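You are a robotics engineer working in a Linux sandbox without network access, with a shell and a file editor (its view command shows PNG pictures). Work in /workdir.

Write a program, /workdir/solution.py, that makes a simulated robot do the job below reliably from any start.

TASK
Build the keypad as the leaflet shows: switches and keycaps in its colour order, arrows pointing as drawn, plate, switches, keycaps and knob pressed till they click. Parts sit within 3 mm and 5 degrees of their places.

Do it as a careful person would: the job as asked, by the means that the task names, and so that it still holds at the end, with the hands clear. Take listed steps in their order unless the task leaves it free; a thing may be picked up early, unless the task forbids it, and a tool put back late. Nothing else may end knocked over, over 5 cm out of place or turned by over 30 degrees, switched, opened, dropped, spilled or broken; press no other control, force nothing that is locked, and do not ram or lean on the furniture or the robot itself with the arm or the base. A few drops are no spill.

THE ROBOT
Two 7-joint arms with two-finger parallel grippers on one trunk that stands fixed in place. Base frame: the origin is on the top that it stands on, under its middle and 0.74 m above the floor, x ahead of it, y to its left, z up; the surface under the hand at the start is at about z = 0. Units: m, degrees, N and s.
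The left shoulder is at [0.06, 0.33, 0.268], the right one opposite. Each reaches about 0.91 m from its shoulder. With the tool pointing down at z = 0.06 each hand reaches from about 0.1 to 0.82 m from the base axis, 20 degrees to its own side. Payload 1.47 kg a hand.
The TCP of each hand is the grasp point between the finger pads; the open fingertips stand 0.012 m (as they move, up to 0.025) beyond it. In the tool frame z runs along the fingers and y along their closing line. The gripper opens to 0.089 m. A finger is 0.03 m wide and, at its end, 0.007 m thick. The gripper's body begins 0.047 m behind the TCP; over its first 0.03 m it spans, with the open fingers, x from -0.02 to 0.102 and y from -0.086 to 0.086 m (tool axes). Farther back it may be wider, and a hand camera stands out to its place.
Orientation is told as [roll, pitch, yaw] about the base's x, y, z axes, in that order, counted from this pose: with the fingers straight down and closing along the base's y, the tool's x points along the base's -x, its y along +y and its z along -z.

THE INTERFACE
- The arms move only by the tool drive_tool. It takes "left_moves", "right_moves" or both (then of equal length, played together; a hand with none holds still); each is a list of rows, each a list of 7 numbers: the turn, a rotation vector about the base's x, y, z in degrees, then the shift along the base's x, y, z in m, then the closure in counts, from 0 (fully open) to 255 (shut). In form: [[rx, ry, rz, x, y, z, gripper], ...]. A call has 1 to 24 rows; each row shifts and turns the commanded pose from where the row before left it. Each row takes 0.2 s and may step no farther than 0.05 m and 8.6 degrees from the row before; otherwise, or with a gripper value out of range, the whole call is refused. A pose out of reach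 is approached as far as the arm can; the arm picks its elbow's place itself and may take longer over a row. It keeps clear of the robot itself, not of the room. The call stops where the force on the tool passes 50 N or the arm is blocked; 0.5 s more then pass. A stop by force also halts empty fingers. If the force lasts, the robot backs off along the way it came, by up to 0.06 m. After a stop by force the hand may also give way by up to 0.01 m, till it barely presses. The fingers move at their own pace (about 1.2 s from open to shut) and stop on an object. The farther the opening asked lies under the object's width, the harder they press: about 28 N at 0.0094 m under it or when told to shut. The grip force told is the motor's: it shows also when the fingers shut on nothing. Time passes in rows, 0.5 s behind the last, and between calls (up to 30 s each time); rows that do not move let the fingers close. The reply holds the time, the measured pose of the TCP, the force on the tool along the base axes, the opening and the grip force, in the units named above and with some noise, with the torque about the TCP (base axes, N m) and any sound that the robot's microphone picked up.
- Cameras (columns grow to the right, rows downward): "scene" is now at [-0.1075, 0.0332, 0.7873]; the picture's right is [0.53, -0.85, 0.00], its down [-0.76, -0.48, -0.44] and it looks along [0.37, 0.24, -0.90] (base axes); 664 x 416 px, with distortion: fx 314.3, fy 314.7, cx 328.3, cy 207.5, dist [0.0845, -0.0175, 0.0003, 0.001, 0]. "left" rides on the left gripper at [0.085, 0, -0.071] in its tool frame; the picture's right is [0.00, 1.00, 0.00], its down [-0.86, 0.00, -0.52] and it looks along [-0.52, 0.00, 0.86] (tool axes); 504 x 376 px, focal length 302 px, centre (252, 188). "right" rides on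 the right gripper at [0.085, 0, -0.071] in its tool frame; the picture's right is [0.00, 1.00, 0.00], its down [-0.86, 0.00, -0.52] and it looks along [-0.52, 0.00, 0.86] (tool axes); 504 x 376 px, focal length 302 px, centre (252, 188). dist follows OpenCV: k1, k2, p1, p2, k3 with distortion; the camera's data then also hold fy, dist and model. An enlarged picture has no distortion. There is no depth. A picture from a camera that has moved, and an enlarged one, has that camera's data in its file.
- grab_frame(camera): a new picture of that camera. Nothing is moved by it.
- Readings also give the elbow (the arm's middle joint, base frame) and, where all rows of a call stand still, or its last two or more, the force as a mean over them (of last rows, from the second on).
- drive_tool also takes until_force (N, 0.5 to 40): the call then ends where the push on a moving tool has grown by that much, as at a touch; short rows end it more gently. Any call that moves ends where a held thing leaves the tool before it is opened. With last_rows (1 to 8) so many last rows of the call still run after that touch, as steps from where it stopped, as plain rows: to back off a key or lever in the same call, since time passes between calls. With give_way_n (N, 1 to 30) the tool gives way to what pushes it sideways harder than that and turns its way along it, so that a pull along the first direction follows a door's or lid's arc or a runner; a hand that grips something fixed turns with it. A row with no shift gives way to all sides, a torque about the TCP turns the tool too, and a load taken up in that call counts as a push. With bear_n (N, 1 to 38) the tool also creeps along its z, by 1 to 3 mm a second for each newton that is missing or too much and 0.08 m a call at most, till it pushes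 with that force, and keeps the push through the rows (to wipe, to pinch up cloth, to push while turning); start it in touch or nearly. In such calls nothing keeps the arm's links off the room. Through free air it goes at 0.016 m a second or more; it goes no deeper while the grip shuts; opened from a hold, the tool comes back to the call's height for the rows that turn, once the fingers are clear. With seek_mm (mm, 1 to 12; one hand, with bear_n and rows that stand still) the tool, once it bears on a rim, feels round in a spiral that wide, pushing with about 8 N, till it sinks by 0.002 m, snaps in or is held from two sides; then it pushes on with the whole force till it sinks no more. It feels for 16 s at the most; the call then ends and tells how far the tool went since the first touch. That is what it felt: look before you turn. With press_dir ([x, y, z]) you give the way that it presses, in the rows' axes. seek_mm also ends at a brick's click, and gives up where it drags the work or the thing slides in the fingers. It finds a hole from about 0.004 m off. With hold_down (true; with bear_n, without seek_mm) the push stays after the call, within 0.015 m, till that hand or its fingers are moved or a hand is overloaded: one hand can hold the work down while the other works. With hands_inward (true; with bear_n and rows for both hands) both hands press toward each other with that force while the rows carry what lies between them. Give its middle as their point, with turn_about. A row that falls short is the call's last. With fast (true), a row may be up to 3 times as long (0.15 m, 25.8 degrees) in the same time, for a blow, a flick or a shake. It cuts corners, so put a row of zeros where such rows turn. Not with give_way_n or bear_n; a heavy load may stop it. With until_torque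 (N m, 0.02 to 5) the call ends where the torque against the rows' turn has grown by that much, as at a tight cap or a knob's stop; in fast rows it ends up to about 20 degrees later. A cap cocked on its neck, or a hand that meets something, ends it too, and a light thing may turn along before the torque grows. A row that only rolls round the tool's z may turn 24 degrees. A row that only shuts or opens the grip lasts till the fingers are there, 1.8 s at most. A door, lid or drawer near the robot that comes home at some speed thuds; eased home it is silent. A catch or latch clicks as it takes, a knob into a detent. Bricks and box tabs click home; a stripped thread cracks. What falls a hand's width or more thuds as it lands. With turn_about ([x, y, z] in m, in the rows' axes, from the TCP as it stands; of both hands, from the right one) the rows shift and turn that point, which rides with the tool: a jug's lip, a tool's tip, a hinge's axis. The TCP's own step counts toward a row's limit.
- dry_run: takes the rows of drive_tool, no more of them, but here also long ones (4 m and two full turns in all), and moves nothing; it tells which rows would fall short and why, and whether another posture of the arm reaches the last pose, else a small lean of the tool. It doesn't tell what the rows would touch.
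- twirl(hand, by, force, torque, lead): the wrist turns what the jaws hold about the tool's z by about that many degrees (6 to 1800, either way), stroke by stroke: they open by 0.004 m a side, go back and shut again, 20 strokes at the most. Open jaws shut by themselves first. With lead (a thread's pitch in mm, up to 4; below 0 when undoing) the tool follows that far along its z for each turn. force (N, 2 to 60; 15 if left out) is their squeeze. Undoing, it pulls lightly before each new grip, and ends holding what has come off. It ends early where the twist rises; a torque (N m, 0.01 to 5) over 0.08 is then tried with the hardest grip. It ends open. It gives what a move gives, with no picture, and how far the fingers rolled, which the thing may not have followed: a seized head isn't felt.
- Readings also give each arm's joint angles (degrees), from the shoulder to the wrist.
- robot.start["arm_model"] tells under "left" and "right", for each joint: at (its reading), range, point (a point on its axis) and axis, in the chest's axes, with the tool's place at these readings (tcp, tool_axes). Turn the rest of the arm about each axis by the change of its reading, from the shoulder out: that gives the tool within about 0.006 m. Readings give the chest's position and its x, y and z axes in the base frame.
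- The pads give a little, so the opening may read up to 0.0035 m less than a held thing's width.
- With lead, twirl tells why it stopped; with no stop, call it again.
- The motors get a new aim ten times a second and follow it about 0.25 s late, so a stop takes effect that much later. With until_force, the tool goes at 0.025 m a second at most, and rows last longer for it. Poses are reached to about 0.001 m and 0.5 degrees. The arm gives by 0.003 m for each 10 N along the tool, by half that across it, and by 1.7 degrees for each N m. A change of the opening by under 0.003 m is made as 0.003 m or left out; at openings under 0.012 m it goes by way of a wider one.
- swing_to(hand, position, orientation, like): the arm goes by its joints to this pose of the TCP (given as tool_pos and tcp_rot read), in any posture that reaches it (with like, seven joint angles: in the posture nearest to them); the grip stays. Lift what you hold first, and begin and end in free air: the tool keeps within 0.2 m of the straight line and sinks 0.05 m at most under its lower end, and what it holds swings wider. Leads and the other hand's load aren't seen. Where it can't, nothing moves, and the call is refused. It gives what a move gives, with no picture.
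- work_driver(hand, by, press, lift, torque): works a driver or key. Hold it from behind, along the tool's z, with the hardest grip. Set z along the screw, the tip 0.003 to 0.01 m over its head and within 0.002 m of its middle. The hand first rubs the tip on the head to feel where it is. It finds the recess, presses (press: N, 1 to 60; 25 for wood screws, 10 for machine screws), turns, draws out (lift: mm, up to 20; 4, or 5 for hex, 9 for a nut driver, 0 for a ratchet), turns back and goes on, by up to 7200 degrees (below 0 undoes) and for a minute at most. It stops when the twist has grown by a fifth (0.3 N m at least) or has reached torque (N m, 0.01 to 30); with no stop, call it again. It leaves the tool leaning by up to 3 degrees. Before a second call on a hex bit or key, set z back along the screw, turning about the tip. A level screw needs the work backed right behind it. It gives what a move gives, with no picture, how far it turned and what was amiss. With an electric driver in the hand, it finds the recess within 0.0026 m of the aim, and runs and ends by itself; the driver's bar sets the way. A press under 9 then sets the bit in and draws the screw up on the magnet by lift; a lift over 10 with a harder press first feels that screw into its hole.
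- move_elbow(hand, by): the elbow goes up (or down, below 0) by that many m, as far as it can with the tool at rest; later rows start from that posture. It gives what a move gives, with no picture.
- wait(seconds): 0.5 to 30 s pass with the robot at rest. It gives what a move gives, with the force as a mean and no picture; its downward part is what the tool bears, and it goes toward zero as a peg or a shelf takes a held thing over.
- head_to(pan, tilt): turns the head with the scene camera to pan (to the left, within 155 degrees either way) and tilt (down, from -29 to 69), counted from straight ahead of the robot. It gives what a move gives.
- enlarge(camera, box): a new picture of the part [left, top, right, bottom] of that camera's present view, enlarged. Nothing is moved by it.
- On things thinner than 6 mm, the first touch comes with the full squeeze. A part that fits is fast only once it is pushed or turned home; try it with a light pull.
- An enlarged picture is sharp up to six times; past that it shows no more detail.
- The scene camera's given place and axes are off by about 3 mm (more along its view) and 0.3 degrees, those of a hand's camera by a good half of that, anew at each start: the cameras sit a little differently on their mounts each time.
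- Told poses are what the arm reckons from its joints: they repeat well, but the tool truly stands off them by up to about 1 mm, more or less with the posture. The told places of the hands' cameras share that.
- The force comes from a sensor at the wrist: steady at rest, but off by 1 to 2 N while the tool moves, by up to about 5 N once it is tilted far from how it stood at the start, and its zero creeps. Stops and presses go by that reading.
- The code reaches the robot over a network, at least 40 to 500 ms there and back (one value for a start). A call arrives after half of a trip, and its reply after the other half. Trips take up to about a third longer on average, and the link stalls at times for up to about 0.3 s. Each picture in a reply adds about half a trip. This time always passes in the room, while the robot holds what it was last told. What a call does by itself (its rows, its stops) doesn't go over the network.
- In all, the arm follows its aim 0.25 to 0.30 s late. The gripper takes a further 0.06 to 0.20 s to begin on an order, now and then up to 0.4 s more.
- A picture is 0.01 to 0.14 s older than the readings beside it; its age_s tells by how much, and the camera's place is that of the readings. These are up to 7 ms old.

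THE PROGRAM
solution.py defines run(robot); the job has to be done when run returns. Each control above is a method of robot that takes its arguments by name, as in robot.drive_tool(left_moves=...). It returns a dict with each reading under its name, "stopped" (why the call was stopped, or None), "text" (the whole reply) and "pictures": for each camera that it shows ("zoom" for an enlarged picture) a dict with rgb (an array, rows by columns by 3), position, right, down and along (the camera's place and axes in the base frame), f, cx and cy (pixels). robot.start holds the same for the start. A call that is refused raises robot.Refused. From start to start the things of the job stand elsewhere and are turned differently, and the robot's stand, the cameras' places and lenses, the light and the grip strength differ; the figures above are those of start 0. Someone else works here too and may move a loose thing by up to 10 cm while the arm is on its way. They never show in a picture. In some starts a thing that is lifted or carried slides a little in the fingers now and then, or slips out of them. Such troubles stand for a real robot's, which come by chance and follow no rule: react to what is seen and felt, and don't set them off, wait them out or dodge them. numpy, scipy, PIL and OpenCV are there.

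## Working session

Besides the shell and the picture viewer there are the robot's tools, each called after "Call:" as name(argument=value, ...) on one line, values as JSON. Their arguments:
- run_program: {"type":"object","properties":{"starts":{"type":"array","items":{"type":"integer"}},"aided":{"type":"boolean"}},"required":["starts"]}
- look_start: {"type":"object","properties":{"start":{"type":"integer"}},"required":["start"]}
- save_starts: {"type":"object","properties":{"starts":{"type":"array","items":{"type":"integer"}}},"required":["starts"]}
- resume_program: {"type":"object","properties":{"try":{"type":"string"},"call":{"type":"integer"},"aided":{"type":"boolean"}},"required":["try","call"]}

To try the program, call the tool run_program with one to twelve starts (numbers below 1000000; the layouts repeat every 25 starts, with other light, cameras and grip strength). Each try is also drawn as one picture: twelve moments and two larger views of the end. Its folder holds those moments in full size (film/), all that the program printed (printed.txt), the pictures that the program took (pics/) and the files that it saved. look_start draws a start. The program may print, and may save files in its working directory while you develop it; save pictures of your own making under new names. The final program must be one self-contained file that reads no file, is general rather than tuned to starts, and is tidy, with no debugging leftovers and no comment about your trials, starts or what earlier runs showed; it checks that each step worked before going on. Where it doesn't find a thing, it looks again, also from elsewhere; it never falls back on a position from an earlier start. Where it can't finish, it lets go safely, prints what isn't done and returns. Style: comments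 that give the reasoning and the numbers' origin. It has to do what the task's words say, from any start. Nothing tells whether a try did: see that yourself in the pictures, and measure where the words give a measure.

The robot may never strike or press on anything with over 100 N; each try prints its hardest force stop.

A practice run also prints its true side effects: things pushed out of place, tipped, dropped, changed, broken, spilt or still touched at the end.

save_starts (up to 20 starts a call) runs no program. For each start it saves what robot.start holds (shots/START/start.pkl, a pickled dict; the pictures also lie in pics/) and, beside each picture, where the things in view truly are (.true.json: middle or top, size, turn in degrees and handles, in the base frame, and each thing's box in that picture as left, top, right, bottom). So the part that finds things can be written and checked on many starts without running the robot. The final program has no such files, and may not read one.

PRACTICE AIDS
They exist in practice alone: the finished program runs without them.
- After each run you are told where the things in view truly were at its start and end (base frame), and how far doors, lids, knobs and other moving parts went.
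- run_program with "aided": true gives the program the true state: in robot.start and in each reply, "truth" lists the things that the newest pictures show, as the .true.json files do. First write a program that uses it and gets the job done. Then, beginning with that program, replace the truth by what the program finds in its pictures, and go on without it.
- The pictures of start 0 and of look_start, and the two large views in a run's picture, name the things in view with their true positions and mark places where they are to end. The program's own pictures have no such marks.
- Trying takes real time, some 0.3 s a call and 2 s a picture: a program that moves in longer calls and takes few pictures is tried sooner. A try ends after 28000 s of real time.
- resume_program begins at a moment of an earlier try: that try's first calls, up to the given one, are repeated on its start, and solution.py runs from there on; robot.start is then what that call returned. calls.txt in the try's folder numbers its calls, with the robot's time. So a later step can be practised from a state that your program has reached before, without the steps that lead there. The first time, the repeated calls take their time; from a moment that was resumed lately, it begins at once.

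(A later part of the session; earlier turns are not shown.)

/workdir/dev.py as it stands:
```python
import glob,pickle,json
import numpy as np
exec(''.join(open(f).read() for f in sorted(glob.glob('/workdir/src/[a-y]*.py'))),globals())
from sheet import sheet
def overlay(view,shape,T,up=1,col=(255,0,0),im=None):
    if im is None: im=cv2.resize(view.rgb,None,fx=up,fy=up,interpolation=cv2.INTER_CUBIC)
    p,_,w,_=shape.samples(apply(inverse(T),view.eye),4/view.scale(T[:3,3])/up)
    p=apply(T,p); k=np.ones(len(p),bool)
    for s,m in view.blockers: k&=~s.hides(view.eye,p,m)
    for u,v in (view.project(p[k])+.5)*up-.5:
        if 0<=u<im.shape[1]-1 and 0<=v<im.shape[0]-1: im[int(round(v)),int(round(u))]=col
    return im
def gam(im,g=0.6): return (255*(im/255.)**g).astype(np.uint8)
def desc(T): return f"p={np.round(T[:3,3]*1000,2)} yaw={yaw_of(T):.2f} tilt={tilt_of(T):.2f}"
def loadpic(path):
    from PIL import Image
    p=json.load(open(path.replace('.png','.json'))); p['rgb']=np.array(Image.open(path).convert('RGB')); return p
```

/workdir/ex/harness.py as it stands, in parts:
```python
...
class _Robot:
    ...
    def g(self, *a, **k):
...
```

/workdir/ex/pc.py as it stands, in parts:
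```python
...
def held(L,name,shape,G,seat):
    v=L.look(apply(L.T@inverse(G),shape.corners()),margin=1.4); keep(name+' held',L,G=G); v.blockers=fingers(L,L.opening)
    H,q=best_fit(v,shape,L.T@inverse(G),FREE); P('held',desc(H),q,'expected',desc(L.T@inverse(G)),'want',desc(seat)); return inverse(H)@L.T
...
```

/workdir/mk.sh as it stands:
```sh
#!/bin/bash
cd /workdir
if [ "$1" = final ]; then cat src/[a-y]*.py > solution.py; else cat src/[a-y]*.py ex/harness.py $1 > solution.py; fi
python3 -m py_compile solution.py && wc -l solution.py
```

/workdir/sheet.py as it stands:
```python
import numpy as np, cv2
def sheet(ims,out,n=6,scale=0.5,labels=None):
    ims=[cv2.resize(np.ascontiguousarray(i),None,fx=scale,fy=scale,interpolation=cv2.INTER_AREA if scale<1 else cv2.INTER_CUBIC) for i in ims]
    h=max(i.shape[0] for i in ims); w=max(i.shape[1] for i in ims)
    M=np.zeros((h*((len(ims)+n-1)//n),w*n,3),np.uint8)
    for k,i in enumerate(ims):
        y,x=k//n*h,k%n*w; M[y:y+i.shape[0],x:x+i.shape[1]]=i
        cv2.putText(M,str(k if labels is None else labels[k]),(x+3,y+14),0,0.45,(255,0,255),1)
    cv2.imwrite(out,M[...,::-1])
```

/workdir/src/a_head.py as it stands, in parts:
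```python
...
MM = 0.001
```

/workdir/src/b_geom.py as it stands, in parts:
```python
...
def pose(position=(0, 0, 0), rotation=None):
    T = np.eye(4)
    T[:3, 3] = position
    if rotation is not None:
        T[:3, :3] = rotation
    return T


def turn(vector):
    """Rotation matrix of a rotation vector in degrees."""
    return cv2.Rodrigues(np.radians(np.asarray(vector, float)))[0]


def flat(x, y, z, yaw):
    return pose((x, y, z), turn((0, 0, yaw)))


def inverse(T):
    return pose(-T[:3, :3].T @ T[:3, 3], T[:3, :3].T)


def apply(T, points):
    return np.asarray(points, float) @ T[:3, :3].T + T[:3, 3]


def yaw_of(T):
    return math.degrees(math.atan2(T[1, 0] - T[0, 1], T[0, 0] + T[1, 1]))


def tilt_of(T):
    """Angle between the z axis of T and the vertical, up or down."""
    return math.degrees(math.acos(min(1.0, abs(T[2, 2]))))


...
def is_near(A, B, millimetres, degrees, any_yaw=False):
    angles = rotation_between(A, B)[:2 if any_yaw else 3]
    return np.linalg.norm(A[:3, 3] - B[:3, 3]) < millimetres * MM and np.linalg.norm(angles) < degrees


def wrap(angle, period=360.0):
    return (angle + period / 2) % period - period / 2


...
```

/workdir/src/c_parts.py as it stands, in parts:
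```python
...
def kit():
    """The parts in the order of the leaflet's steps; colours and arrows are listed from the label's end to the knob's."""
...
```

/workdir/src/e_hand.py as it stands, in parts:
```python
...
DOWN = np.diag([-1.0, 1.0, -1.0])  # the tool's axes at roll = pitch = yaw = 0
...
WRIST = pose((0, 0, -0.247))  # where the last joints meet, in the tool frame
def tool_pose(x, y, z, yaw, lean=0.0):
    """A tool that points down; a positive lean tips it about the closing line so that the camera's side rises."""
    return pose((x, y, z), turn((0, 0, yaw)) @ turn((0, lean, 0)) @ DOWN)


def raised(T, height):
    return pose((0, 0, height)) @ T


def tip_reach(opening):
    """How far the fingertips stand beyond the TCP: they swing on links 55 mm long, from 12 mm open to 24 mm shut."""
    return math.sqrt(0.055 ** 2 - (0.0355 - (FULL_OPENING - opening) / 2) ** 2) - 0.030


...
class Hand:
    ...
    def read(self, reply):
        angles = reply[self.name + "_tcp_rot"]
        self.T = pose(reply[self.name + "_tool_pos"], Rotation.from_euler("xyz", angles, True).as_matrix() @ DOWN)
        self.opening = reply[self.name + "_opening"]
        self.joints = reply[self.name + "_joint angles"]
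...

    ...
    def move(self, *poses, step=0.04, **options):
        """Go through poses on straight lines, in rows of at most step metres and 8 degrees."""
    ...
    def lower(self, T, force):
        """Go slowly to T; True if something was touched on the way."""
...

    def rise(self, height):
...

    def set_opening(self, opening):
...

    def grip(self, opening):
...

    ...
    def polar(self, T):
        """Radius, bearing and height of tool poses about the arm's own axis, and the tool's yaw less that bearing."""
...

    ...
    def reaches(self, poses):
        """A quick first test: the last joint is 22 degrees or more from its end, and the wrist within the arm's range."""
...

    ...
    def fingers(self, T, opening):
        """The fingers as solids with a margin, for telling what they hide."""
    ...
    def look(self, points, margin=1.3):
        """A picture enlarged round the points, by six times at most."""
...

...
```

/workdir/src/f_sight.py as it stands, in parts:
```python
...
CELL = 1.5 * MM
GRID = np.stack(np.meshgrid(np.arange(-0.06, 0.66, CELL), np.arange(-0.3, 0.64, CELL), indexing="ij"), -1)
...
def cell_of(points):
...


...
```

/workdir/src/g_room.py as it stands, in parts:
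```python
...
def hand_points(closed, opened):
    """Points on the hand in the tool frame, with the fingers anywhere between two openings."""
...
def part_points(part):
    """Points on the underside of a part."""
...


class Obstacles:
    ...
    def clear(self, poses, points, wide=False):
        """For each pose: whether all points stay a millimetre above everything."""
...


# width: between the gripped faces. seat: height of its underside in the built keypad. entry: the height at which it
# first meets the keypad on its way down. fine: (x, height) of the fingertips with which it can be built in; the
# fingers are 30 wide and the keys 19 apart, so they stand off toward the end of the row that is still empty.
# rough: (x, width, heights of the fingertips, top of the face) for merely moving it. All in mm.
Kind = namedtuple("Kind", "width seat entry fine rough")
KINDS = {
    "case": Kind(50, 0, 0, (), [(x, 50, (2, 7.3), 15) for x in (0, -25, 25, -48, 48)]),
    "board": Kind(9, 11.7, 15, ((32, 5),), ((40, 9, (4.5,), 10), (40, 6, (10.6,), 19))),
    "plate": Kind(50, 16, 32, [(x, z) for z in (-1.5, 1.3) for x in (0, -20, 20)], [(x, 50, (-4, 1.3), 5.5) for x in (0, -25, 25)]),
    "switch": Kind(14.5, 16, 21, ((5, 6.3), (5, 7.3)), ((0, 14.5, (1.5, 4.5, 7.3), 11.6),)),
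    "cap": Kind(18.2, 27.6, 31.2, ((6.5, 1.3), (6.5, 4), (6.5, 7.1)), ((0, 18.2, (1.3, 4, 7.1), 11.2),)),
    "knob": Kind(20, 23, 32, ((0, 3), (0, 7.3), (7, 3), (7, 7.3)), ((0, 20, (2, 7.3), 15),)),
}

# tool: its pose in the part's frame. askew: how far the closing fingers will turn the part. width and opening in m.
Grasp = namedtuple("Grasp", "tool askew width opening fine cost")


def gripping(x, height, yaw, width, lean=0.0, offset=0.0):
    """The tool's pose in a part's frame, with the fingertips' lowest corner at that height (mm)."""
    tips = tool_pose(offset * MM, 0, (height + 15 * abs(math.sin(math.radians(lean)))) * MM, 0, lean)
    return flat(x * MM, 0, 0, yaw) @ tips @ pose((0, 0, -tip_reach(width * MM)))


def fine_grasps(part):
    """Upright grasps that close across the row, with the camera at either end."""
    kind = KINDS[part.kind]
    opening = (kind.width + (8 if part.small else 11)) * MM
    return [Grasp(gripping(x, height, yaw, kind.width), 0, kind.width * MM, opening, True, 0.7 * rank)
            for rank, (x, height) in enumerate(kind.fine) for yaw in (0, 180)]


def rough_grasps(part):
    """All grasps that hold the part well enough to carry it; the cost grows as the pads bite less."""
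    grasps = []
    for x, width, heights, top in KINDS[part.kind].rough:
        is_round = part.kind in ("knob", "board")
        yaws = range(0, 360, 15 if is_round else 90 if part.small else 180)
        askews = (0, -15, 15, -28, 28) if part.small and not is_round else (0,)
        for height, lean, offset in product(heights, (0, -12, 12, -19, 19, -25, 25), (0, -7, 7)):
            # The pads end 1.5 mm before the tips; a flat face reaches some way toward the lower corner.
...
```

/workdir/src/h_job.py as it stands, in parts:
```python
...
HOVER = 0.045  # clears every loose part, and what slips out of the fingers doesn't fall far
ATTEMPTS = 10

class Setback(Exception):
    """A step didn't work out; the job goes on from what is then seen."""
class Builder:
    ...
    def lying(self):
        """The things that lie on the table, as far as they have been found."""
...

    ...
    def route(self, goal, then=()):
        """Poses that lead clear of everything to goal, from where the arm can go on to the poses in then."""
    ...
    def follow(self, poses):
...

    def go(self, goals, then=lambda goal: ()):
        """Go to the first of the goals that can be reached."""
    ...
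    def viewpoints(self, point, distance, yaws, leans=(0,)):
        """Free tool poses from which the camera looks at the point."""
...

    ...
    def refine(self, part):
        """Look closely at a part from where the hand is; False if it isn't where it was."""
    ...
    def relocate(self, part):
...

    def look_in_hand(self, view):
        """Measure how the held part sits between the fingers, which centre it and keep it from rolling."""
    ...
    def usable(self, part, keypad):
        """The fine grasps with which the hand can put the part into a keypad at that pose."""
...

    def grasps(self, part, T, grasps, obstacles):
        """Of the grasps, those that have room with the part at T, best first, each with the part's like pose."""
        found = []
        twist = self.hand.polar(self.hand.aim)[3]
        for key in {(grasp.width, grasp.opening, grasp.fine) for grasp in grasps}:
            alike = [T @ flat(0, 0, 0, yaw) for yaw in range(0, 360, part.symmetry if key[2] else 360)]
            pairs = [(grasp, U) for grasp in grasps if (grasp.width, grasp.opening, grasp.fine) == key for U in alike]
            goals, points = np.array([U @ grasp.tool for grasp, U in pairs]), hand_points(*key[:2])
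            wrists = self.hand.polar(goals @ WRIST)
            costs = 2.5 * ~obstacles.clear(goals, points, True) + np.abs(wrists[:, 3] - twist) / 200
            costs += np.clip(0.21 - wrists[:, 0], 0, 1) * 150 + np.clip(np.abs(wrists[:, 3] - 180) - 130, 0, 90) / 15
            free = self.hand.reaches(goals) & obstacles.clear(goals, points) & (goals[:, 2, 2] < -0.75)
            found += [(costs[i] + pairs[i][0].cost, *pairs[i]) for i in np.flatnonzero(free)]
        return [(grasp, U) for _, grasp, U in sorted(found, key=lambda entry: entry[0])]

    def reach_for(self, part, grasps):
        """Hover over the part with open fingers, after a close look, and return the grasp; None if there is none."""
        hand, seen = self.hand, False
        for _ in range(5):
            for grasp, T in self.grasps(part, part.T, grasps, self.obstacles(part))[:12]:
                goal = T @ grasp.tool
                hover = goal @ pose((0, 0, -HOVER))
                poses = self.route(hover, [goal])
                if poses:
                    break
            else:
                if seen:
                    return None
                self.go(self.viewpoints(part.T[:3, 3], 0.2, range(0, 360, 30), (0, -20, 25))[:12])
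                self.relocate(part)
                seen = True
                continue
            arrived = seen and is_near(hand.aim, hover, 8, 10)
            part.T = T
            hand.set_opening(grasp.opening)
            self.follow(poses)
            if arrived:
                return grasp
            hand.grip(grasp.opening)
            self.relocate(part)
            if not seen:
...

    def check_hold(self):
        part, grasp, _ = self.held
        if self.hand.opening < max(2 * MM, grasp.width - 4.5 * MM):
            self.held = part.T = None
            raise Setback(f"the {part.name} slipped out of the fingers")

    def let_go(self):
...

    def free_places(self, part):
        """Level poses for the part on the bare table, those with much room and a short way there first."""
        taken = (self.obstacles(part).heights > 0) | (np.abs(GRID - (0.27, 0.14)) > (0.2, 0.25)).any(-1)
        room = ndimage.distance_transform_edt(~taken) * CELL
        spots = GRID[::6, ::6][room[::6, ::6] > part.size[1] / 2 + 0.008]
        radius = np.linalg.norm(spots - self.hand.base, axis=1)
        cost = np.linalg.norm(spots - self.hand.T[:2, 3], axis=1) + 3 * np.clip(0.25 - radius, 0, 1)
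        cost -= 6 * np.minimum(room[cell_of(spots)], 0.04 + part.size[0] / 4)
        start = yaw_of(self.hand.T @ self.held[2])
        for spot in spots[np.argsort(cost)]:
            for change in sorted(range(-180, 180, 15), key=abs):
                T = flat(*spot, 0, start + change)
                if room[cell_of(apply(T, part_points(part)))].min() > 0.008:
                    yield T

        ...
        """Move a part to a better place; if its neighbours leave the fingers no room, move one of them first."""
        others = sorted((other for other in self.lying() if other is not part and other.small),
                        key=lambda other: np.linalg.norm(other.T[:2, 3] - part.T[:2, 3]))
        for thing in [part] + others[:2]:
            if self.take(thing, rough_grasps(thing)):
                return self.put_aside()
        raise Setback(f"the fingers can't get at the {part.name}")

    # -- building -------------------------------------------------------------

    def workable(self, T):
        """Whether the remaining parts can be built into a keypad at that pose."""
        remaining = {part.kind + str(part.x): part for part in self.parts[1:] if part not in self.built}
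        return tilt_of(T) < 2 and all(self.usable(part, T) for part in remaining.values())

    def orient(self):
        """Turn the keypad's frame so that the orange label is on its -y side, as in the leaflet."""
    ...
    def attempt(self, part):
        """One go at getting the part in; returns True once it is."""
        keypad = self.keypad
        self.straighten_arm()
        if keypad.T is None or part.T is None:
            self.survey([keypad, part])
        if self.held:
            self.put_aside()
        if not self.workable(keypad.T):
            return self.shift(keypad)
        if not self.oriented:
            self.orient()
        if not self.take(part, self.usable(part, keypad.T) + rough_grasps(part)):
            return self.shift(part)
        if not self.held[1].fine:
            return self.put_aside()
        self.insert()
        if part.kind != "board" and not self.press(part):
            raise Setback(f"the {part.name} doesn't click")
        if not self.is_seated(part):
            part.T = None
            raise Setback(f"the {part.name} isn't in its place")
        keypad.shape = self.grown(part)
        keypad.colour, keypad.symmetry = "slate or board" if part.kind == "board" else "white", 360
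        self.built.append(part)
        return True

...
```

```bash
cd /workdir && tail -n +36 runs/025_start8/log.txt | cut -c1-170 | grep -v straighten | grep -v "None \[" | head -230
```

```text
[  69    102]   seated (-0.1,0.2,0.5 y-0.2 t1.6) q=0.89
[  69    102]   -> True 
[  69    102] attempt plate
[  69    102]   take plate [132]
[  69    102]     reach_for plate [132]
[  73    108]       see plate (327.3,17.2,13.7 y-87.8 t0.2) q=0.95 OK (327.3,17.2,13.7 y-87.8 t0.0)
[  75    110]       -> G(fine=True askew=0 c=0.0 (0.0,0.0,21.1 y0.0 t0.0)) 
[  78    118]     -> True 
[  78    118]   insert
[  81    122]     see case (359.3,181.3,-0.2 y-159.6 t0.1) q=0.85 OK (359.2,181.3,0.0 y-159.6 t0.0)
[  82    124]     part in seat frame (-0.3,-0.3,22.9 y0.4 t0.2) [ 0.3  0.3 -0.7]
[  83    124]     in hand plate q=0.97 tool-nominal deg [ 0.5 -0.2  0.2] mm [ 0.21 -0.07 -0.11] op=50.2
[  83    124]     keypad moved [0.7  0.51] -0.31
[  85    130]     stopped: stopped in row 18 (left hand): the force on the tool changed by as muc [0.3589, 0.1805, 0.0407] [0.1, 0.0, -0.7]
[  85    130]     part in seat frame (-0.4,0.2,3.7 y0.1 t0.2) [ 0.1  0.  -0.7]
[  86    132]     part in seat frame (-0.0,0.2,19.4 y0.1 t0.2) [ 0.3 -0.3 -1.2]
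[  87    132]     in hand plate q=0.97 tool-nominal deg [ 0.5 -0.5  0.1] mm [ 0.08 -0.07 -0.13] op=50.2
[  87    132]     keypad moved [-0.53 -0.17] 0.23
[  89    138]     stopped: stopped in row 20 (left hand): the force on the tool changed by as muc [0.3593, 0.1811, 0.0381] [0.0, -0.2, 0.7]
[  89    138]     part in seat frame (-0.3,-0.1,1.1 y-0.1 t0.1) [ 0.  -0.2  0.7]
[  90    139]   press plate
[  94    147]     stopped: stopped in row 12 (left hand): the force on the tool changed by as muc [0.3593, 0.1805, 0.0466] [0.1, -0.2, 1.0]
[ 104    162]     HEARD snap [-5.8, 3.3, 32.4]
[ 105    164]     -> True 
[ 105    164]   is_seated plate
[ 108    166]     see case (359.0,180.9,-0.3 y-159.6 t0.1) q=0.94 OK (358.9,180.8,0.0 y-159.6 t0.0)
[ 109    166]     -> True 
[ 109    166]   seated (-0.1,-0.0,-0.4 y0.0 t0.3) q=0.95
[ 109    166]   -> True 
[ 109    166] attempt red switch
[ 109    166]   take red switch [664]
[ 109    166]     reach_for red switch [664]
[ 113    172]       see red switch (183.9,-19.4,0.7 y97.9 t0.4) q=0.93 OK (184.3,-19.4,0.0 y97.9 t0.0)
[ 115    174]       -> G(fine=True askew=0 c=0.0 (5.0,0.0,31.3 y0.0 t0.0)) 
[ 118    182]     -> True 
[ 118    182]   insert
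[ 122    189]     see case (359.6,180.5,-0.2 y-159.6 t0.0) q=0.96 OK (359.8,180.6,0.0 y-159.6 t0.0)
[ 123    191]     part in seat frame (-0.5,0.1,11.6 y0.2 t0.2) [ 0.2 -0.1  0.1]
[ 124    191]     in hand red switch q=0.88 tool-nominal deg [-1.7  0.1 -0.8] mm [-0.04  0.26 -0.96] op=14.5
[ 124    191]     keypad moved [ 0.03 -0.18] -0.05
[ 126    195]     stopped: stopped in row 5 (left hand): the force on the tool changed by as much [0.3975, 0.1942, 0.0504] [-0.1, -0.1, -0.1]
[ 126    195]     part in seat frame (-0.1,0.3,4.1 y-0.0 t0.1) [-0.1 -0.1 -0.1]
[ 127    196]     part in seat frame (-0.2,0.2,8.9 y-0.0 t0.1) [ 0.3 -0.3 -0.1]
[ 128    196]     in hand red switch q=0.85 tool-nominal deg [-2.  -0.1 -1.1] mm [ 0.09  0.33 -1.17] op=14.5
[ 128    196]     keypad moved [0.05 0.17] -0.02
[ 130    200]     stopped: stopped in row 8 (left hand): the force on the tool changed by as much [0.3977, 0.194, 0.0482] [0.1, 0.2, 1.2]
[ 130    200]     part in seat frame (-0.3,0.2,2.1 y0.2 t0.3) [0.1 0.2 1.2]
[ 131    202]   press red switch
[ 135    208]     stopped: stopped in row 7 (left hand): the force on the tool changed by as much [0.3975, 0.1943, 0.0569] [0.2, -0.2, 0.7]
[ 142    218]     HEARD snap [-5.3, 2.1, 21.2]
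[ 143    220]     -> True 
[ 143    220]   is_seated red switch
[ 146    222]     see case (359.8,180.3,-0.3 y-159.6 t0.1) q=0.96 OK (360.0,180.4,0.0 y-159.6 t0.0)
[ 147    222]     -> True 
[ 147    222]   seated (0.1,-0.0,0.0 y-0.1 t0.1) q=0.88
[ 147    222]   -> True 
[ 147    222] attempt blue switch
[ 147    222]   take blue switch [664]
[ 147    222]     reach_for blue switch [664]
[ 151    228]       see blue switch (337.6,436.9,6.2 y20.4 t0.3) q=0.90 OK (337.4,436.9,6.0 y20.4 t0.0)
[ 155    231]       see blue switch (337.5,437.0,6.1 y-159.7 t0.4) q=0.92 OK (337.4,437.0,6.0 y-159.7 t0.0)
[ 159    234]       see blue switch (337.7,436.8,6.5 y20.4 t0.4) q=0.91 OK (337.4,436.7,6.0 y20.4 t0.0)
[ 163    237]       see blue switch (337.5,437.0,6.2 y-159.6 t0.3) q=0.89 OK (337.4,437.0,6.0 y-159.6 t0.0)
[ 165    239]       -> G(fine=True askew=0 c=0.0 (5.0,0.0,31.3 y0.0 t0.0)) 
[ 168    247]     -> True 
[ 168    247]   insert
[ 171    250]     see case (359.7,180.4,-0.5 y-159.6 t0.0) q=0.94 OK (359.9,180.5,0.0 y-159.6 t0.0)
[ 172    252]     part in seat frame (-0.2,-0.1,11.4 y0.3 t0.1) [ 0.2 -0.3  0.2]
[ 173    252]     in hand blue switch q=0.85 tool-nominal deg [-2.4  0.  -1. ] mm [-0.38  0.49 -0.6 ] op=14.5
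[ 173    252]     keypad moved [ 0.32 -0.08] 0.0
[ 175    257]     stopped: stopped in row 8 (left hand): the force on the tool changed by as much [0.38, 0.1873, 0.0484] [-0.2, 0.2, 1.2]
[ 175    257]     part in seat frame (-0.1,0.3,1.7 y0.1 t0.1) [-0.2  0.2  1.2]
[ 176    258]   press blue switch
[ 180    264]     stopped: stopped in row 7 (left hand): the force on the tool changed by as much [0.3796, 0.1878, 0.057] [0.2, 0.1, 1.2]
[ 185    272]     HEARD snap [-4.1, 2.1, 14.5]
[ 186    273]     -> True 
[ 186    273]   is_seated blue switch
[ 189    276]     see case (359.7,180.2,-0.1 y-159.6 t0.1) q=0.94 OK (359.7,180.2,0.0 y-159.6 t0.0)
[ 190    276]     -> True 
[ 190    276]   seated (-0.0,-0.1,0.2 y0.0 t0.3) q=0.91
[ 190    276]   -> True 
[ 190    276] attempt brown switch
[ 190    276]   take brown switch [664]
[ 190    276]     reach_for brown switch [664]
[ 194    282]       see brown switch (280.8,385.2,6.1 y88.8 t0.3) q=0.88 OK (280.7,385.2,6.0 y88.8 t0.0)
[ 196    284]       -> G(fine=True askew=0 c=0.0 (5.0,0.0,31.3 y0.0 t0.0)) 
[ 199    292]     -> True 
[ 199    292]   insert
[ 203    301]     see case (358.8,181.0,-0.1 y-159.6 t0.1) q=0.91 OK (358.8,181.0,0.0 y-159.6 t0.0)
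[ 204    303]     part in seat frame (0.3,0.1,11.7 y0.0 t0.1) [ 0.4  0.4 -0.2]
[ 205    303]     in hand brown switch q=0.82 tool-nominal deg [-0.9  0.   1.5] mm [ 0.49  0.44 -0.56] op=14.5
[ 205    303]     keypad moved [0.29 0.59] -0.08
[ 207    307]     stopped: stopped in row 8 (left hand): the force on the tool changed by as much [0.3605, 0.1801, 0.0479] [-0.1, 0.8, 1.4]
[ 207    307]     part in seat frame (-0.2,0.4,1.2 y0.1 t0.2) [-0.1  0.8  1.4]
[ 208    309]   press brown switch
[ 212    314]     stopped: stopped in row 6 (left hand): the force on the tool changed by as much [0.3612, 0.181, 0.057] [0.3, 0.4, 1.2]
[ 216    320]     HEARD snap [-4.5, 3.0, 14.9]
[ 217    322]     -> True 
[ 217    322]   is_seated brown switch
[ 220    324]     see case (359.0,180.8,-0.1 y-159.6 t0.1) q=0.89 OK (358.9,180.8,0.0 y-159.6 t0.0)
[ 221    324]     -> True 
[ 221    324]   seated (0.4,0.1,0.7 y0.4 t0.2) q=0.84
[ 221    324]   -> True 
[ 221    324] attempt yellow switch
[ 223    328]     upright_elbow
[ 224    330]   take yellow switch [664]
[ 224    330]     reach_for yellow switch [664]
[ 228    337]       see yellow switch (189.0,427.1,3.5 y86.2 t29.0) q=0.93 OK (189.0,427.1,3.5 y86.2 t29.0)
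[ 228    337]     -> False 
[ 228    337]   shift yellow switch
[ 228    337]     take yellow switch [660]
[ 228    337]       reach_for yellow switch [660]
[ 229    337]         dry_run left hand would fall short row 12 (row 12: the arm would meet the robot's body; short by 0.006 m and 7.0 degrees; another posture of the 
[ 230    337]         dry_run left hand would fall short row 21 (row 21: the arm would meet the robot's body; short by 0.028 m and 4.0 degrees; another posture of the 
[ 231    337]         dry_run left hand would fall short row 17 (row 17: the arm would meet the robot's body; short by 0.022 m and 7.0 degrees; another posture of the 
[ 234    342]         see yellow switch (189.3,426.3,3.1 y86.2 t28.6) q=0.95 OK (189.3,426.3,3.1 y86.2 t28.6)
[ 234    342]       -> False 
[ 234    342]     take green keycap [660]
[ 234    342]       reach_for green keycap [660]
[ 235    342]         dry_run left hand would fall short row 9 (row 9: the arm would meet the robot's body; short by 0.032 m and 0.0 degrees; no clear posture reaches 
[ 236    342]         dry_run left hand would fall short row 23 (row 23: the arm would meet the robot's body; short by 0.044 m and 0.0 degrees; no clear posture reache
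[ 237    342]         dry_run left hand would fall short row 17 (row 17: the arm would meet the robot's body; short by 0.025 m and 0.0 degrees; no clear posture reache
[ 241    348]         see green keycap (121.8,255.7,-0.1 y-96.1 t0.3) q=0.83 OK (121.8,255.6,0.0 y-96.1 t0.0)
[ 243    350]         -> G(fine=False askew=0 c=9.9 (10.6,-0.0,30.3 y180.0 t25.0)) 
[ 246    360]       drive_tool left hand out of reach, approached as fa row 2 (row 2: the arm would meet the robot's body; short by 0.013 m and 0.0 degrees)
[ 246    360]       -> True 
[ 246    360]     put_aside
[ 247    360]       in hand green keycap q=0.75 tool-nominal deg [ 0.6  0.1 -0.1] mm [-0.07 -0.11 -0.73] op=17.5
[ 250    368]       stopped: stopped in row 20 (left hand): the force on the tool changed by as muc [0.227, 0.1306, 0.0297] [0.8, 0.0, 1.0]
[ 252    370] attempt yellow switch
[ 254    372]     upright_elbow
[ 255    376]   take yellow switch [664]
[ 255    376]     reach_for yellow switch [664]
[ 258    379]       see yellow switch (188.7,426.0,3.6 y86.2 t28.6) q=0.97 OK (188.7,426.0,3.6 y86.2 t28.6)
[ 258    379]     -> False 
[ 258    379]   shift yellow switch
[ 258    379]     take yellow switch [660]
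[ 258    379]       reach_for yellow switch [660]
[ 261    382]         see yellow switch (188.6,426.0,3.5 y86.2 t28.6) q=0.97 OK (188.6,426.0,3.5 y86.2 t28.6)
[ 261    382]       -> False 
[ 261    382]     take purple keycap [660]
[ 261    382]       reach_for purple keycap [660]
[ 265    386]         see purple keycap (200.8,240.3,-0.5 y-95.6 t0.1) q=0.92 OK (201.2,240.3,0.0 y-95.6 t0.0)
[ 267    388]         -> G(fine=False askew=0 c=8.1 (0.0,5.2,28.9 y-90.0 t12.0)) 
[ 270    396]       -> True 
[ 270    396]     put_aside
[ 271    396]       in hand purple keycap q=0.88 tool-nominal deg [0.2 0.4 1.3] mm [0.11 0.51 0.23] op=17.5
[ 274    404]       stopped: stopped in row 20 (left hand): the force on the tool changed by as muc [0.2967, 0.2295, 0.0291] [0.2, 0.4, -0.4]
[ 276    407] attempt yellow switch
[ 276    407]   take yellow switch [664]
[ 276    407]     reach_for yellow switch [664]
[ 279    410]       see yellow switch (188.8,425.7,3.5 y86.2 t28.6) q=0.97 OK (188.8,425.7,3.5 y86.2 t28.6)
[ 279    410]     -> False 
[ 279    410]   shift yellow switch
[ 279    410]     take yellow switch [660]
[ 279    410]       reach_for yellow switch [660]
[ 282    412]         see yellow switch (188.7,425.9,3.4 y86.2 t28.6) q=0.97 OK (188.7,425.9,3.4 y86.2 t28.6)
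[ 282    412]       -> False 
[ 282    412]     take purple keycap [660]
[ 282    412]       reach_for purple keycap [660]
[ 286    417]         see purple keycap (290.3,229.9,-0.2 y-97.1 t0.3) q=0.93 OK (290.3,229.7,0.0 y-97.1 t0.0)
[ 288    419]         -> G(fine=False askew=0 c=7.0 (0.0,0.0,26.3 y0.0 t0.0)) 
[ 291    426]       -> True 
[ 291    426]     put_aside
[ 292    426]       in hand purple keycap q=0.88 tool-nominal deg [0.4 0.3 0.3] mm [ 0.62 -0.04 -0.11] op=18.2
[ 295    434]       stopped: stopped in row 20 (left hand): the force on the tool changed by as muc [0.2908, 0.2305, 0.0261] [0.5, 0.3, 1.2]
[ 297    436] attempt yellow switch
[ 297    436]   take yellow switch [664]
[ 297    436]     reach_for yellow switch [664]
[ 300    439]       see yellow switch (188.6,426.1,3.6 y86.2 t28.6) q=0.97 OK (188.6,426.1,3.6 y86.2 t28.6)
[ 300    439]     -> False 
[ 300    439]   shift yellow switch
[ 300    439]     take yellow switch [660]
[ 300    439]       reach_for yellow switch [660]
[ 303    441]         see yellow switch (188.9,425.9,3.5 y86.2 t28.6) q=0.97 OK (188.9,425.9,3.5 y86.2 t28.6)
[ 303    441]       -> False 
[ 303    441]     take purple keycap [660]
[ 303    441]       reach_for purple keycap [660]
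[ 307    446]         see purple keycap (290.9,231.1,-0.2 y-97.4 t0.3) q=0.92 OK (290.9,230.9,0.0 y-97.4 t0.0)
[ 309    448]         -> G(fine=False askew=0 c=7.0 (0.0,0.0,26.3 y0.0 t0.0)) 
[ 312    456]       -> True 
[ 312    456]     put_aside
[ 313    456]       in hand purple keycap q=0.88 tool-nominal deg [0.2 0.1 0.6] mm [-0.    0.04 -0.44] op=18.2
[ 316    463]       stopped: stopped in row 20 (left hand): the force on the tool changed by as muc [0.2914, 0.2309, 0.0259] [0.3, 0.3, 0.8]
[ 318    465] attempt yellow switch
[ 318    465]   take yellow switch [664]
[ 318    465]     reach_for yellow switch [664]
[ 321    468]       see yellow switch (188.6,426.0,3.8 y86.2 t28.6) q=0.97 OK (188.6,426.0,3.8 y86.2 t28.6)
[ 321    468]     -> False 
[ 321    468]   shift yellow switch
[ 321    468]     take yellow switch [660]
[ 321    468]       reach_for yellow switch [660]
[ 324    470]         see yellow switch (188.6,426.0,3.8 y86.2 t28.6) q=0.96 OK (188.6,426.0,3.8 y86.2 t28.6)
[ 324    470]       -> False 
[ 324    470]     take purple keycap [660]
[ 324    470]       reach_for purple keycap [660]
[ 328    475]         see purple keycap (291.1,230.8,-0.0 y-98.2 t0.3) q=0.93 OK (291.1,230.7,0.0 y-98.2 t0.0)
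[ 330    477]         -> G(fine=False askew=0 c=7.0 (0.0,0.0,26.3 y0.0 t0.0)) 
[ 333    484]       -> True 
[ 333    484]     put_aside
[ 334    484]       in hand purple keycap q=0.88 tool-nominal deg [0.5 0.1 0.3] mm [ 0.45 -0.07 -0.52] op=18.2
[ 337    491]       stopped: stopped in row 20 (left hand): the force on the tool changed by as muc [0.2907, 0.2305, 0.0256] [0.7, 0.5, 1.0]
[ 340    496] END real 447 pics 72
```

View /workdir/runs/025_start8/film.png

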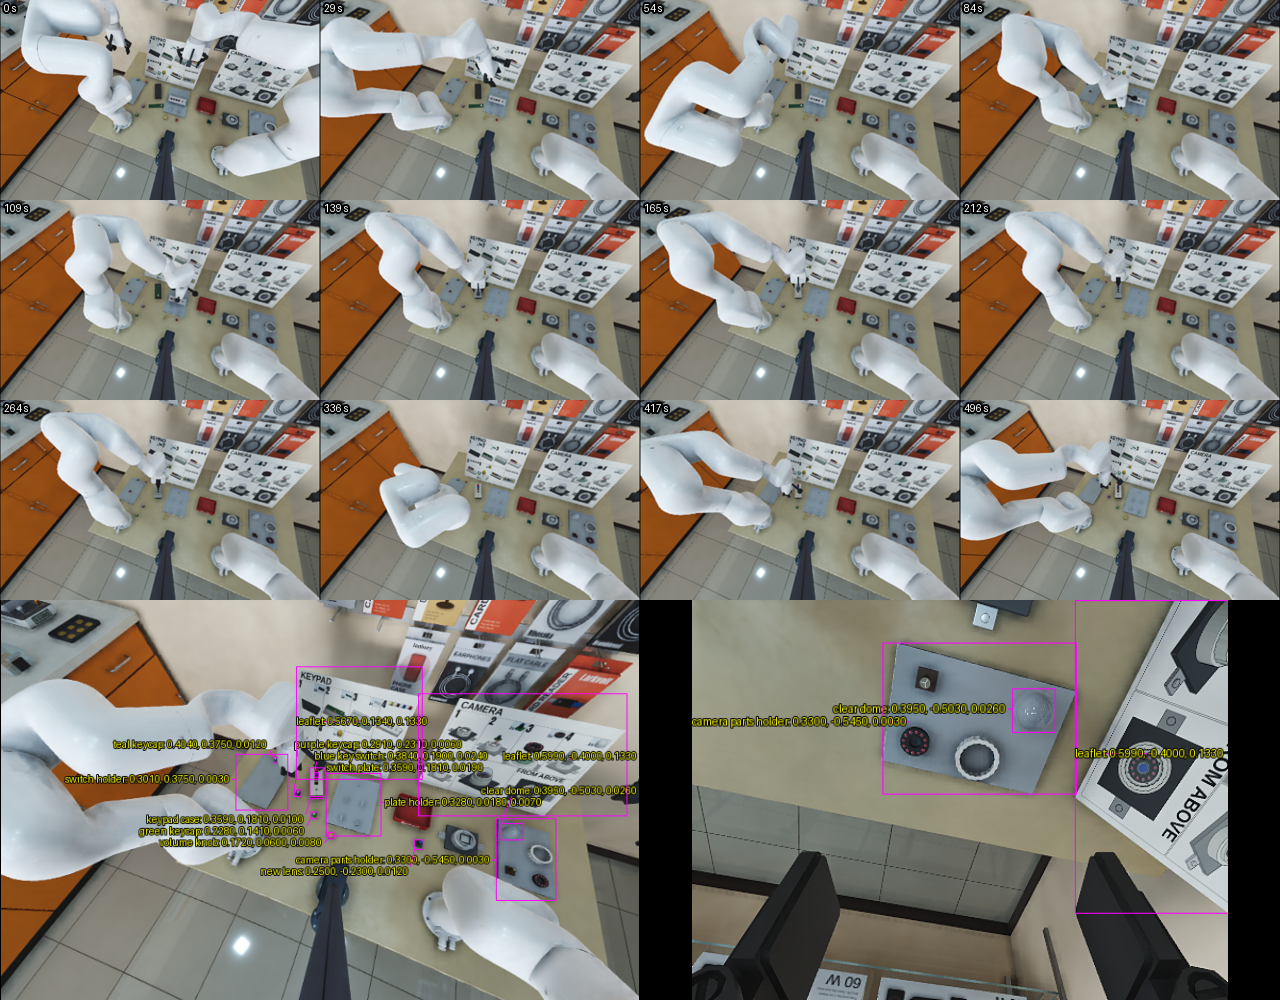

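```bash
cd /workdir && python3 - <<'E'
p='src/g_room.py'; s=open(p).read()
i=s.index('# width: between the gripped faces.')
s=s[:i]+'''# width: between the gripped faces. seat: height of its underside in the built keypad. entry: the height at which it
# first meets the keypad on its way down. fine: (x, height) of the fingertips with which it can be built in; the
# fingers are 30 wide and the keys 19 apart, so they stand off toward the end of the row that is still empty.
# faces: (x, width, length, lower and upper end) of where it can be held for merely moving it. All in mm.
Kind = namedtuple("Kind", "width seat entry fine faces")
KINDS = {
    "case": Kind(50, 0, 0, (), [(x, 50, 28, 1.2, 15) for x in (0, -25, 25, -48, 48)]),
    "board": Kind(9, 11.7, 15, ((32, 5),), ((40, 9, 0, 3.5, 10), (40, 6, 0, 10, 19))),
    "plate": Kind(50, 16, 32, [(x, z) for z in (-1.5, 1.3) for x in (0, -20, 20)], [(x, 50, 28, 0, 5) for x in (0, -25, 25)]),
    "switch": Kind(14.5, 16, 21, ((5, 6.3), (5, 7.3)), ((0, 14.5, 13, 1.2, 11.6),)),
    "cap": Kind(18.2, 27.6, 31.2, ((6.5, 1.3), (6.5, 4), (6.5, 7.1)), ((0, 18.2, 15, 0, 11.2),)),
    "knob": Kind(20, 23, 32, ((0, 3), (0, 7.3), (7, 3), (7, 7.3)), ((0, 20, 0, 0, 15),)),
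}
LEANS = (-29, 45)  # with the fingertips on the table: beyond these the camera or the wrist comes down on things

# tool: its pose in the part's frame. askew: how far the closing fingers will turn the part. width and opening in m.
Grasp = namedtuple("Grasp", "tool askew width opening fine cost")


def gripping(x, height, yaw, width):
    """The pose in a part's frame of the upright tool with its fingertips at that x and height (mm)."""
    return tool_pose(x * MM, 0, height * MM + tip_reach(width * MM), yaw)


def opening_for(part, width, askew=0):
    """Leaves 4 mm on each side of a small part and 5.5 mm on a long one, whose ends are known less well."""
    return round(width * (math.cos(math.radians(askew)) + abs(math.sin(math.radians(askew)))) + (8 if part.small else 11)) * MM


def fine_grasps(part):
    """Upright grasps that close across the row, with the camera at either end."""
    kind = KINDS[part.kind]
    return [Grasp(gripping(x, height, yaw, kind.width), 0, kind.width * MM, opening_for(part, kind.width), True, 0.7 * rank)
            for rank, (x, height) in enumerate(kind.fine) for yaw in (0, 180)]


def rough_grasps(part):
    """All grasps that hold the part, as it lies, well enough to carry it and to set it down more upright."""
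    grasps = []
    for x, width, length, low, high in KINDS[part.kind].faces:
        middle = np.array([x, 0, (low + high) / 2])
        face = np.stack(np.meshgrid(np.linspace(-0.5, 0.5, 5) * length, [0], np.linspace(-0.45, 0.45, 10) * (high - low)), -1).reshape(-1, 3)
        askews = (0, -15, 15, -28, 28) if part.small and length else (0,)
        for yaw in range(0, 360, 15 if not length else 90 if part.small else 180):
            up = part.T[2, :3] @ turn((0, 0, yaw))
            if abs(up[1]) > 0.55:
                continue
            for slant in (0, -10, 10, -19, 19, -27, 27, 36, 45):
                lean = wrap(math.degrees(math.atan2(-up[0], up[2])) * -1 + slant)
                if abs(lean) > 30 and not part.small:
                    continue
                axes = tool_pose(0, 0, 0, 0, lean)[:3, :3]
                # Set down, the part is still tilted by what the hand can't make up.
                rest = np.clip(lean, *LEANS)
                resting = tool_pose(0, 0, 0, 0, rest)[:3, :3] @ axes.T
                foot = (face @ resting.T)[:, 2].min() - 1.2
                for offset, depth in product((0, -6, 6, -11, 11), np.arange(-6, 9, 1.5)):
                    tips = axes @ (offset, 0, depth)
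                    corners = tips + np.outer((-15, 15), axes[:, 0])
                    # The pads are 28 wide and end 1.5 mm before the tips. The board's wider parts begin below each face.
                    local = (face - tips) @ axes
                    share = np.mean((np.abs(local[:, 0]) < 14) & (local[:, 2] < -1.5))
                    if share < 0.22 or (part.kind == "board" and corners[:, 2].min() < (low - high) / 2 + 0.6):
                        continue
                    fall = max(0, foot - (corners @ resting.T)[:, 2].min())
                    cost = 6 + 1 / share + abs(slant) / 15 + abs(offset) / 15 + abs(x) / 30 * bool(length)
                    cost += abs(lean - rest) / 4 + fall / 2
                    tool = pose(middle * MM, turn((0, 0, yaw))) @ pose(tips * MM, axes) @ pose((0, 0, -tip_reach(width * MM)))
                    grasps += [Grasp(tool, askew, width * MM, opening_for(part, width, askew), False, cost + abs(askew) / 9)
                               for askew in askews]
    return grasps


def stances(part, T, grasp):
    """The poses that the part at T may be said to have in the grasp: turned by its symmetry, or by the closing fingers."""
    if grasp.fine:
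        return [T @ flat(0, 0, 0, yaw) for yaw in range(0, 360, part.symmetry)]
    middle = apply(T, part.middle)
    return [flat(*middle, grasp.askew) @ pose(-middle) @ T]
'''
s=s.replace('math.degrees(math.atan2(-up[0], up[2])) * -1 + slant','math.degrees(math.atan2(up[0], up[2])) + slant')
open(p,'w').write(s)

p='src/h_job.py'; s=open(p).read()
i=s.index('    def grasps(self'); j=s.index('    def check_hold')
s=s[:i]+'''    def grasps(self, part, T, grasps, obstacles):
        """Of the grasps, those that have room with the part at T, best first, each with the part's pose in it."""
        hand, groups, found = self.hand, {}, []
        for grasp in grasps:
            groups.setdefault((grasp.width, grasp.opening, grasp.askew, grasp.fine), []).append(grasp)
        for key, group in groups.items():
            pairs = list(product(group, stances(part, T, group[0])))
            goals, points = np.array([U @ grasp.tool for grasp, U in pairs]), hand_points(*key[:2])
            free = np.flatnonzero(hand.reaches(goals) & (goals[:, 2, 2] < -0.69))
            free = free[obstacles.clear(goals[free], points[:48])]
            free = free[obstacles.clear(goals[free], points)]
            goals = goals[free]
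            radius, _, _, twist = hand.polar(goals @ WRIST).T
            costs = 2.5 * ~obstacles.clear(goals, points, True) + np.clip(0.21 - radius, 0, 1) * 150
            costs += np.clip(np.abs(twist - 180) - 130, 0, 90) / 15
            # Of grasps that are equally good, the one that the hand is nearest to.
            costs += np.abs(twist - hand.polar(hand.aim @ WRIST)[3]) / 200 + np.linalg.norm(goals[:, :2, 3] - hand.aim[:2, 3], axis=1) * 20
            found += [(cost + pairs[i][0].cost, *pairs[i]) for cost, i in zip(costs, free)]
        # One grasp for each attitude of the hand is enough: if the arm can't do it, it can't do the others.
        best = {}
        for _, grasp, U in sorted(found, key=lambda entry: entry[0]):
            best.setdefault(tuple(np.rint(1000 * (U @ grasp.tool)[:3, :2].ravel())), (grasp, U))
        return list(best.values())

    def choose(self, part, fine):
        """The best grasp that the arm can get to, with the part's pose in it and the way there; None if there is none."""
        obstacles = self.obstacles(part)
        for grasps in (lambda: fine, lambda: rough_grasps(part)):
            for grasp, T in self.grasps(part, part.T, grasps(), obstacles)[:10]:
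                poses = self.route(T @ grasp.tool @ BACK, [T @ grasp.tool])
                if poses:
                    return grasp, T, poses
        return None

    def reach_for(self, part, fine):
        """Hover over the part with open fingers, after a close look; returns the grasp and the part's pose in it."""
        hand = self.hand
        for looks in range(5):
            choice = self.choose(part, fine)
            if choice:
                grasp, T, poses = choice
                arrived = looks and is_near(hand.aim, poses[-1], 8, 10)
                hand.set_opening(grasp.opening)
                self.follow(poses)
                if arrived:
                    return grasp, T
                hand.grip(grasp.opening)
            elif looks:
                return None, None
            else:
                self.go(self.viewpoints(part.T[:3, 3], 0.2, range(0, 360, 30), (0, -20, 25))[:12])
            self.relocate(part)
            for other in self.neighbours(part, 0.042) if not looks else ():
                self.refine(other)
        raise Setback(f"the {part.name} doesn't keep still")

    def neighbours(self, part, distance):
        """The small parts that lie within that distance of a part, nearest first."""
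        outline = apply(part.T, part_points(part))
        gaps = {other: np.linalg.norm(outline[:, :2] - other.T[:2, 3], axis=1).min() + 0.009
                for other in self.lying() if other.small and other is not part}
        return sorted((other for other in gaps if gaps[other] < distance), key=gaps.get)

    def take(self, part, fine=()):
        """Pick the part up, with one of the fine grasps if possible; False if the fingers have no room."""
        hand = self.hand
        grasp, T = self.reach_for(part, fine)
        if grasp is None:
            return False
        goal = T @ grasp.tool
        if hand.lower(goal, 4):
            short = hand.T[2, 3] - goal[2, 3]
            if short > 1.5 * MM:
                # Something unseen stands under one of the fingers.
                tips = apply(hand.T, hand_points(hand.opening, hand.opening)[:48])
                np.maximum.at(self.fixed, cell_of(tips), tips[:, 2].min())
                raise Setback(f"a finger met something beside the {part.name}")
            hand.rise(0.7 * MM)
        hand.grip(0)
        if abs(hand.opening - grasp.width) > 3.5 * MM:
            hand.grip(grasp.opening)
            raise Setback(f"the fingers missed the {part.name}")
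        self.held = part, grasp, inverse(hand.T) @ T
        hand.move(goal @ BACK, step=0.015)
        self.check_hold()
        return True

'''+s[j:]
i=s.index('    def free_places'); j=s.index('    # -- building')
s=s[:i]+'''    def free_places(self, part, yaw):
        """Level poses for the part on the bare table, those with much room and a short way there first."""
        taken = (self.obstacles(part).heights > 0) | (np.abs(GRID - (0.27, 0.14)) > (0.2, 0.25)).any(-1)
        room = ndimage.distance_transform_edt(~taken) * CELL
        spots = GRID[::6, ::6][room[::6, ::6] > part.size[1] / 2 + 0.008]
        radius = np.linalg.norm(spots - self.hand.base, axis=1)
        cost = np.linalg.norm(spots - self.hand.T[:2, 3], axis=1) + 3 * np.clip(0.25 - radius, 0, 1)
        cost -= 6 * np.minimum(room[cell_of(spots)], 0.04 + part.size[0] / 4)
        outline = part_points(part)
        for spot in spots[np.argsort(cost)]:
            for change in sorted(range(-180, 180, 15), key=abs):
                T = flat(*spot, 0, yaw + change)
                if room[cell_of(apply(T, outline))].min() > 0.008:
                    yield T

    def put_aside(self):
        """Set the held part down on the table where it can be taken for building or, if it is the case, built on."""
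        hand = self.hand
        self.check_hold()
        self.look_in_hand(hand.look(apply(hand.T @ self.held[2], self.held[0].shape.corners()), 1.5))
        part, grasp, inside = self.held
        obstacles, points = self.obstacles(), hand_points(hand.opening, hand.opening + 6 * MM)
        wanted = fine_grasps(part) if part is self.keypad or self.keypad.T is None else self.usable(part, self.keypad.T)
        # The tool leans so that the part is as upright as can be, and is lowered till the part or a finger touches.
        tool = tool_pose(0, 0, 0, 0, np.clip(math.degrees(math.atan2(inside[0, 2], -inside[2, 2])) * -1, *LEANS))
        lowest = min(apply(tool @ inside, part.shape.corners())[:, 2].min(), apply(tool, points[:48])[:, 2].min())
        upright = (tool @ inside)[2, 2] > 0.7
        yaw = yaw_of(tool @ inside) if upright else 0
        tool = flat(0, 0, 0, -yaw) @ pose((*-apply(tool @ inside, part.middle)[:2], -lowest)) @ tool

        def serves(T):
            return self.workable(T) if part is self.keypad else self.grasps(part, T, wanted, obstacles)

        places = (T for T in self.free_places(part, yaw + yaw_of(hand.T @ pose(rotation=DOWN)))
                  if hand.reaches(T @ tool) and obstacles.clear(raised(T @ tool, 5 * MM), points, True) and serves(T))
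        hover = self.go(islice((raised(T @ tool, HOVER) for T in places), 12), lambda hover: [raised(hover, -HOVER)])
        self.check_hold()
        self.follow([raised(hover, 0.012 - HOVER)])
        hand.lower(raised(hover, -HOVER - 3 * MM), 3)
        self.check_hold()
        self.let_go()
        if upright:
            part.T = flat(*apply(part.T, part.middle)[:2], 0, yaw_of(part.T))
        hand.move(hand.aim @ BACK)

    def shift(self, part):
        """Move a part to a better place; if its neighbours leave the fingers no room, move one of them first."""
        for thing in [part] + self.neighbours(part, 0.06):
            if self.take(thing):
                return self.put_aside()
        raise Setback(f"the fingers can't get at the {part.name}")

'''+s[j:]
s=s.replace("np.clip(math.degrees(math.atan2(inside[0, 2], -inside[2, 2])) * -1, *LEANS)","np.clip(math.degrees(math.atan2(inside[0, 2], -inside[2, 2])), *LEANS)")
s=s.replace("self.take(part, self.usable(part, keypad.T) + rough_grasps(part))","self.take(part, self.usable(part, keypad.T))")
s=s.replace("ATTEMPTS = 10","BACK = pose((0, 0, -HOVER))\nATTEMPTS = 10")
open(p,'w').write(s)
E
cat > t9.py <<'E'
from dev import *
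import time
parts={p.name:p for p in kit()}
p=parts['yellow switch']
for tilt in ((0,0,0),(0,29,0),(90,0,0),(180,0,0)):
    p.T=pose((0.3,0.2,0.01),turn(tilt))
    t=time.time(); g=rough_grasps(p); t=time.time()-t
    g.sort(key=lambda g:g.cost)
    for G in g[:1]+g[40:41]:
        goal=p.T@G.tool; inside=inverse(G.tool)
        lean=np.clip(math.degrees(math.atan2(inside[0, 2], -inside[2, 2])), *LEANS)
        print(tilt,len(g),round(t,2),round(G.cost,1),'tool tilt',round(tilt_of(goal),1),goal[2,2].round(2),'lean',lean,'after',np.degrees(np.arccos((tool_pose(0,0,0,0,lean)@inside)[2,2])).round(1))
E
python3 t9.py
```

```text
(0, 0, 0) 5620 0.05 7.2 tool tilt 0.0 -1.0 lean 0.0 after 0.0
(0, 0, 0) 5620 0.05 8.1 tool tilt 0.0 -1.0 lean 0.0 after 0.0
(0, 29, 0) 5685 0.05 7.2 tool tilt 29.0 -0.87 lean 0.0 after 0.0
(0, 29, 0) 5685 0.05 8.5 tool tilt 0.0 -1.0 lean -29.0 after 0.0
(90, 0, 0) 3170 0.03 14.7 tool tilt 27.0 -0.89 lean 45.0 after 18.0
(90, 0, 0) 3170 0.03 16.4 tool tilt 27.0 -0.89 lean 45.0 after 18.0
(180, 0, 0) 5620 0.05 36.7 tool tilt 27.0 -0.89 lean 45.0 after 108.0
(180, 0, 0) 5620 0.05 37.5 tool tilt 45.0 -0.71 lean -29.0 after 106.0
```

```bash
cd /workdir
cat > lg.sh <<'E'
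#!/bin/bash
# compact view of a run's log: lg.sh folder [from call]
awk -v f=${2:-0} '{n=substr($0,2,4)+0; if (n>=f) print}' runs/$1*/log.txt | grep -v -e straighten -e "None \[" -e "reach_for" -e "stopped: stopped in row" -e "-> True" -e "dry_run" | sed -e 's/  */ /g' -e 's/tool-nominal //' | cut -c1-150
E
chmod +x lg.sh; ./mk.sh
```

```text
1496 solution.py
```

Call:
run_program(starts=[8])

```text
start 8: the program ran to its end; ended at 744 s after 518 calls; force stops 0; side effects: none; picture: runs/026_start8/film.png
truly, at the start (base frame, m): keypad case middle [0.359, 0.181, 0.01], turned -159.0 degrees; keypad board middle [0.238, 0.153, 0.01], turned -67.0 degrees; switch plate middle [0.328, 0.018, 0.017], turned -87.0 degrees; red key switch middle [0.185, -0.02, 0.008], turned 98.0 degrees; green keycap middle [0.122, 0.256, 0.006], turned -96.0 degrees; orange keycap middle [0.412, 0.304, 0.01], turned 21.0 degrees; purple keycap middle [0.2, 0.241, 0.006], turned -95.0 degrees; teal keycap middle [0.404, 0.375, 0.012], turned -106.0 degrees; volume knob middle [0.172, 0.06, 0.008], turned -92.0 degrees; leaflet middle [0.567, 0.134, 0.133], turned -90.0 degrees; plate holder middle [0.328, 0.018, 0.007], turned -87.0 degrees; switch holder middle [0.301, 0.375, 0.003], turned -93.0 degrees; phone case pack middle [0.798, -0.034, 0.248], turned -90.0 degrees; scrap tray middle [0.36, -0.19, 0.013], turned -90.0 degrees; earphone pack middle [0.787, -0.187, 0.248], turned -90.0 degrees; holder pack middle [0.8, -0.034, 0.488], turned -90.0 degrees
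truly, at the end (base frame, m): keypad case middle [0.36, 0.181, 0.01], turned -159.0 degrees; keypad board middle [0.359, 0.181, 0.022], turned -159.0 degrees; switch plate middle [0.36, 0.181, 0.019], turned -159.0 degrees; red key switch middle [0.402, 0.197, 0.024], turned -69.0 degrees; yellow key switch middle [0.348, 0.177, 0.024], turned 21.0 degrees; green keycap middle [0.402, 0.197, 0.033], turned -159.0 degrees; purple keycap middle [0.366, 0.183, 0.033], turned -159.0 degrees; teal keycap middle [0.348, 0.177, 0.033], turned -159.0 degrees; volume knob middle [0.322, 0.167, 0.03], turned -71.0 degrees; plate holder middle [0.328, 0.018, 0.007], turned -87.0 degrees; leaflet middle [0.567, 0.134, 0.133], turned -90.0 degrees; switch holder middle [0.301, 0.375, 0.003], turned -93.0 degrees; clear dome middle [0.395, -0.503, 0.026], turned -90.0 degrees; camera parts holder middle [0.33, -0.545, 0.003], turned -90.0 degrees; leaflet middle [0.599, -0.4, 0.133], turned -90.0 degrees; scrap tray middle [0.36, -0.19, 0.013], turned -90.0 degrees
```

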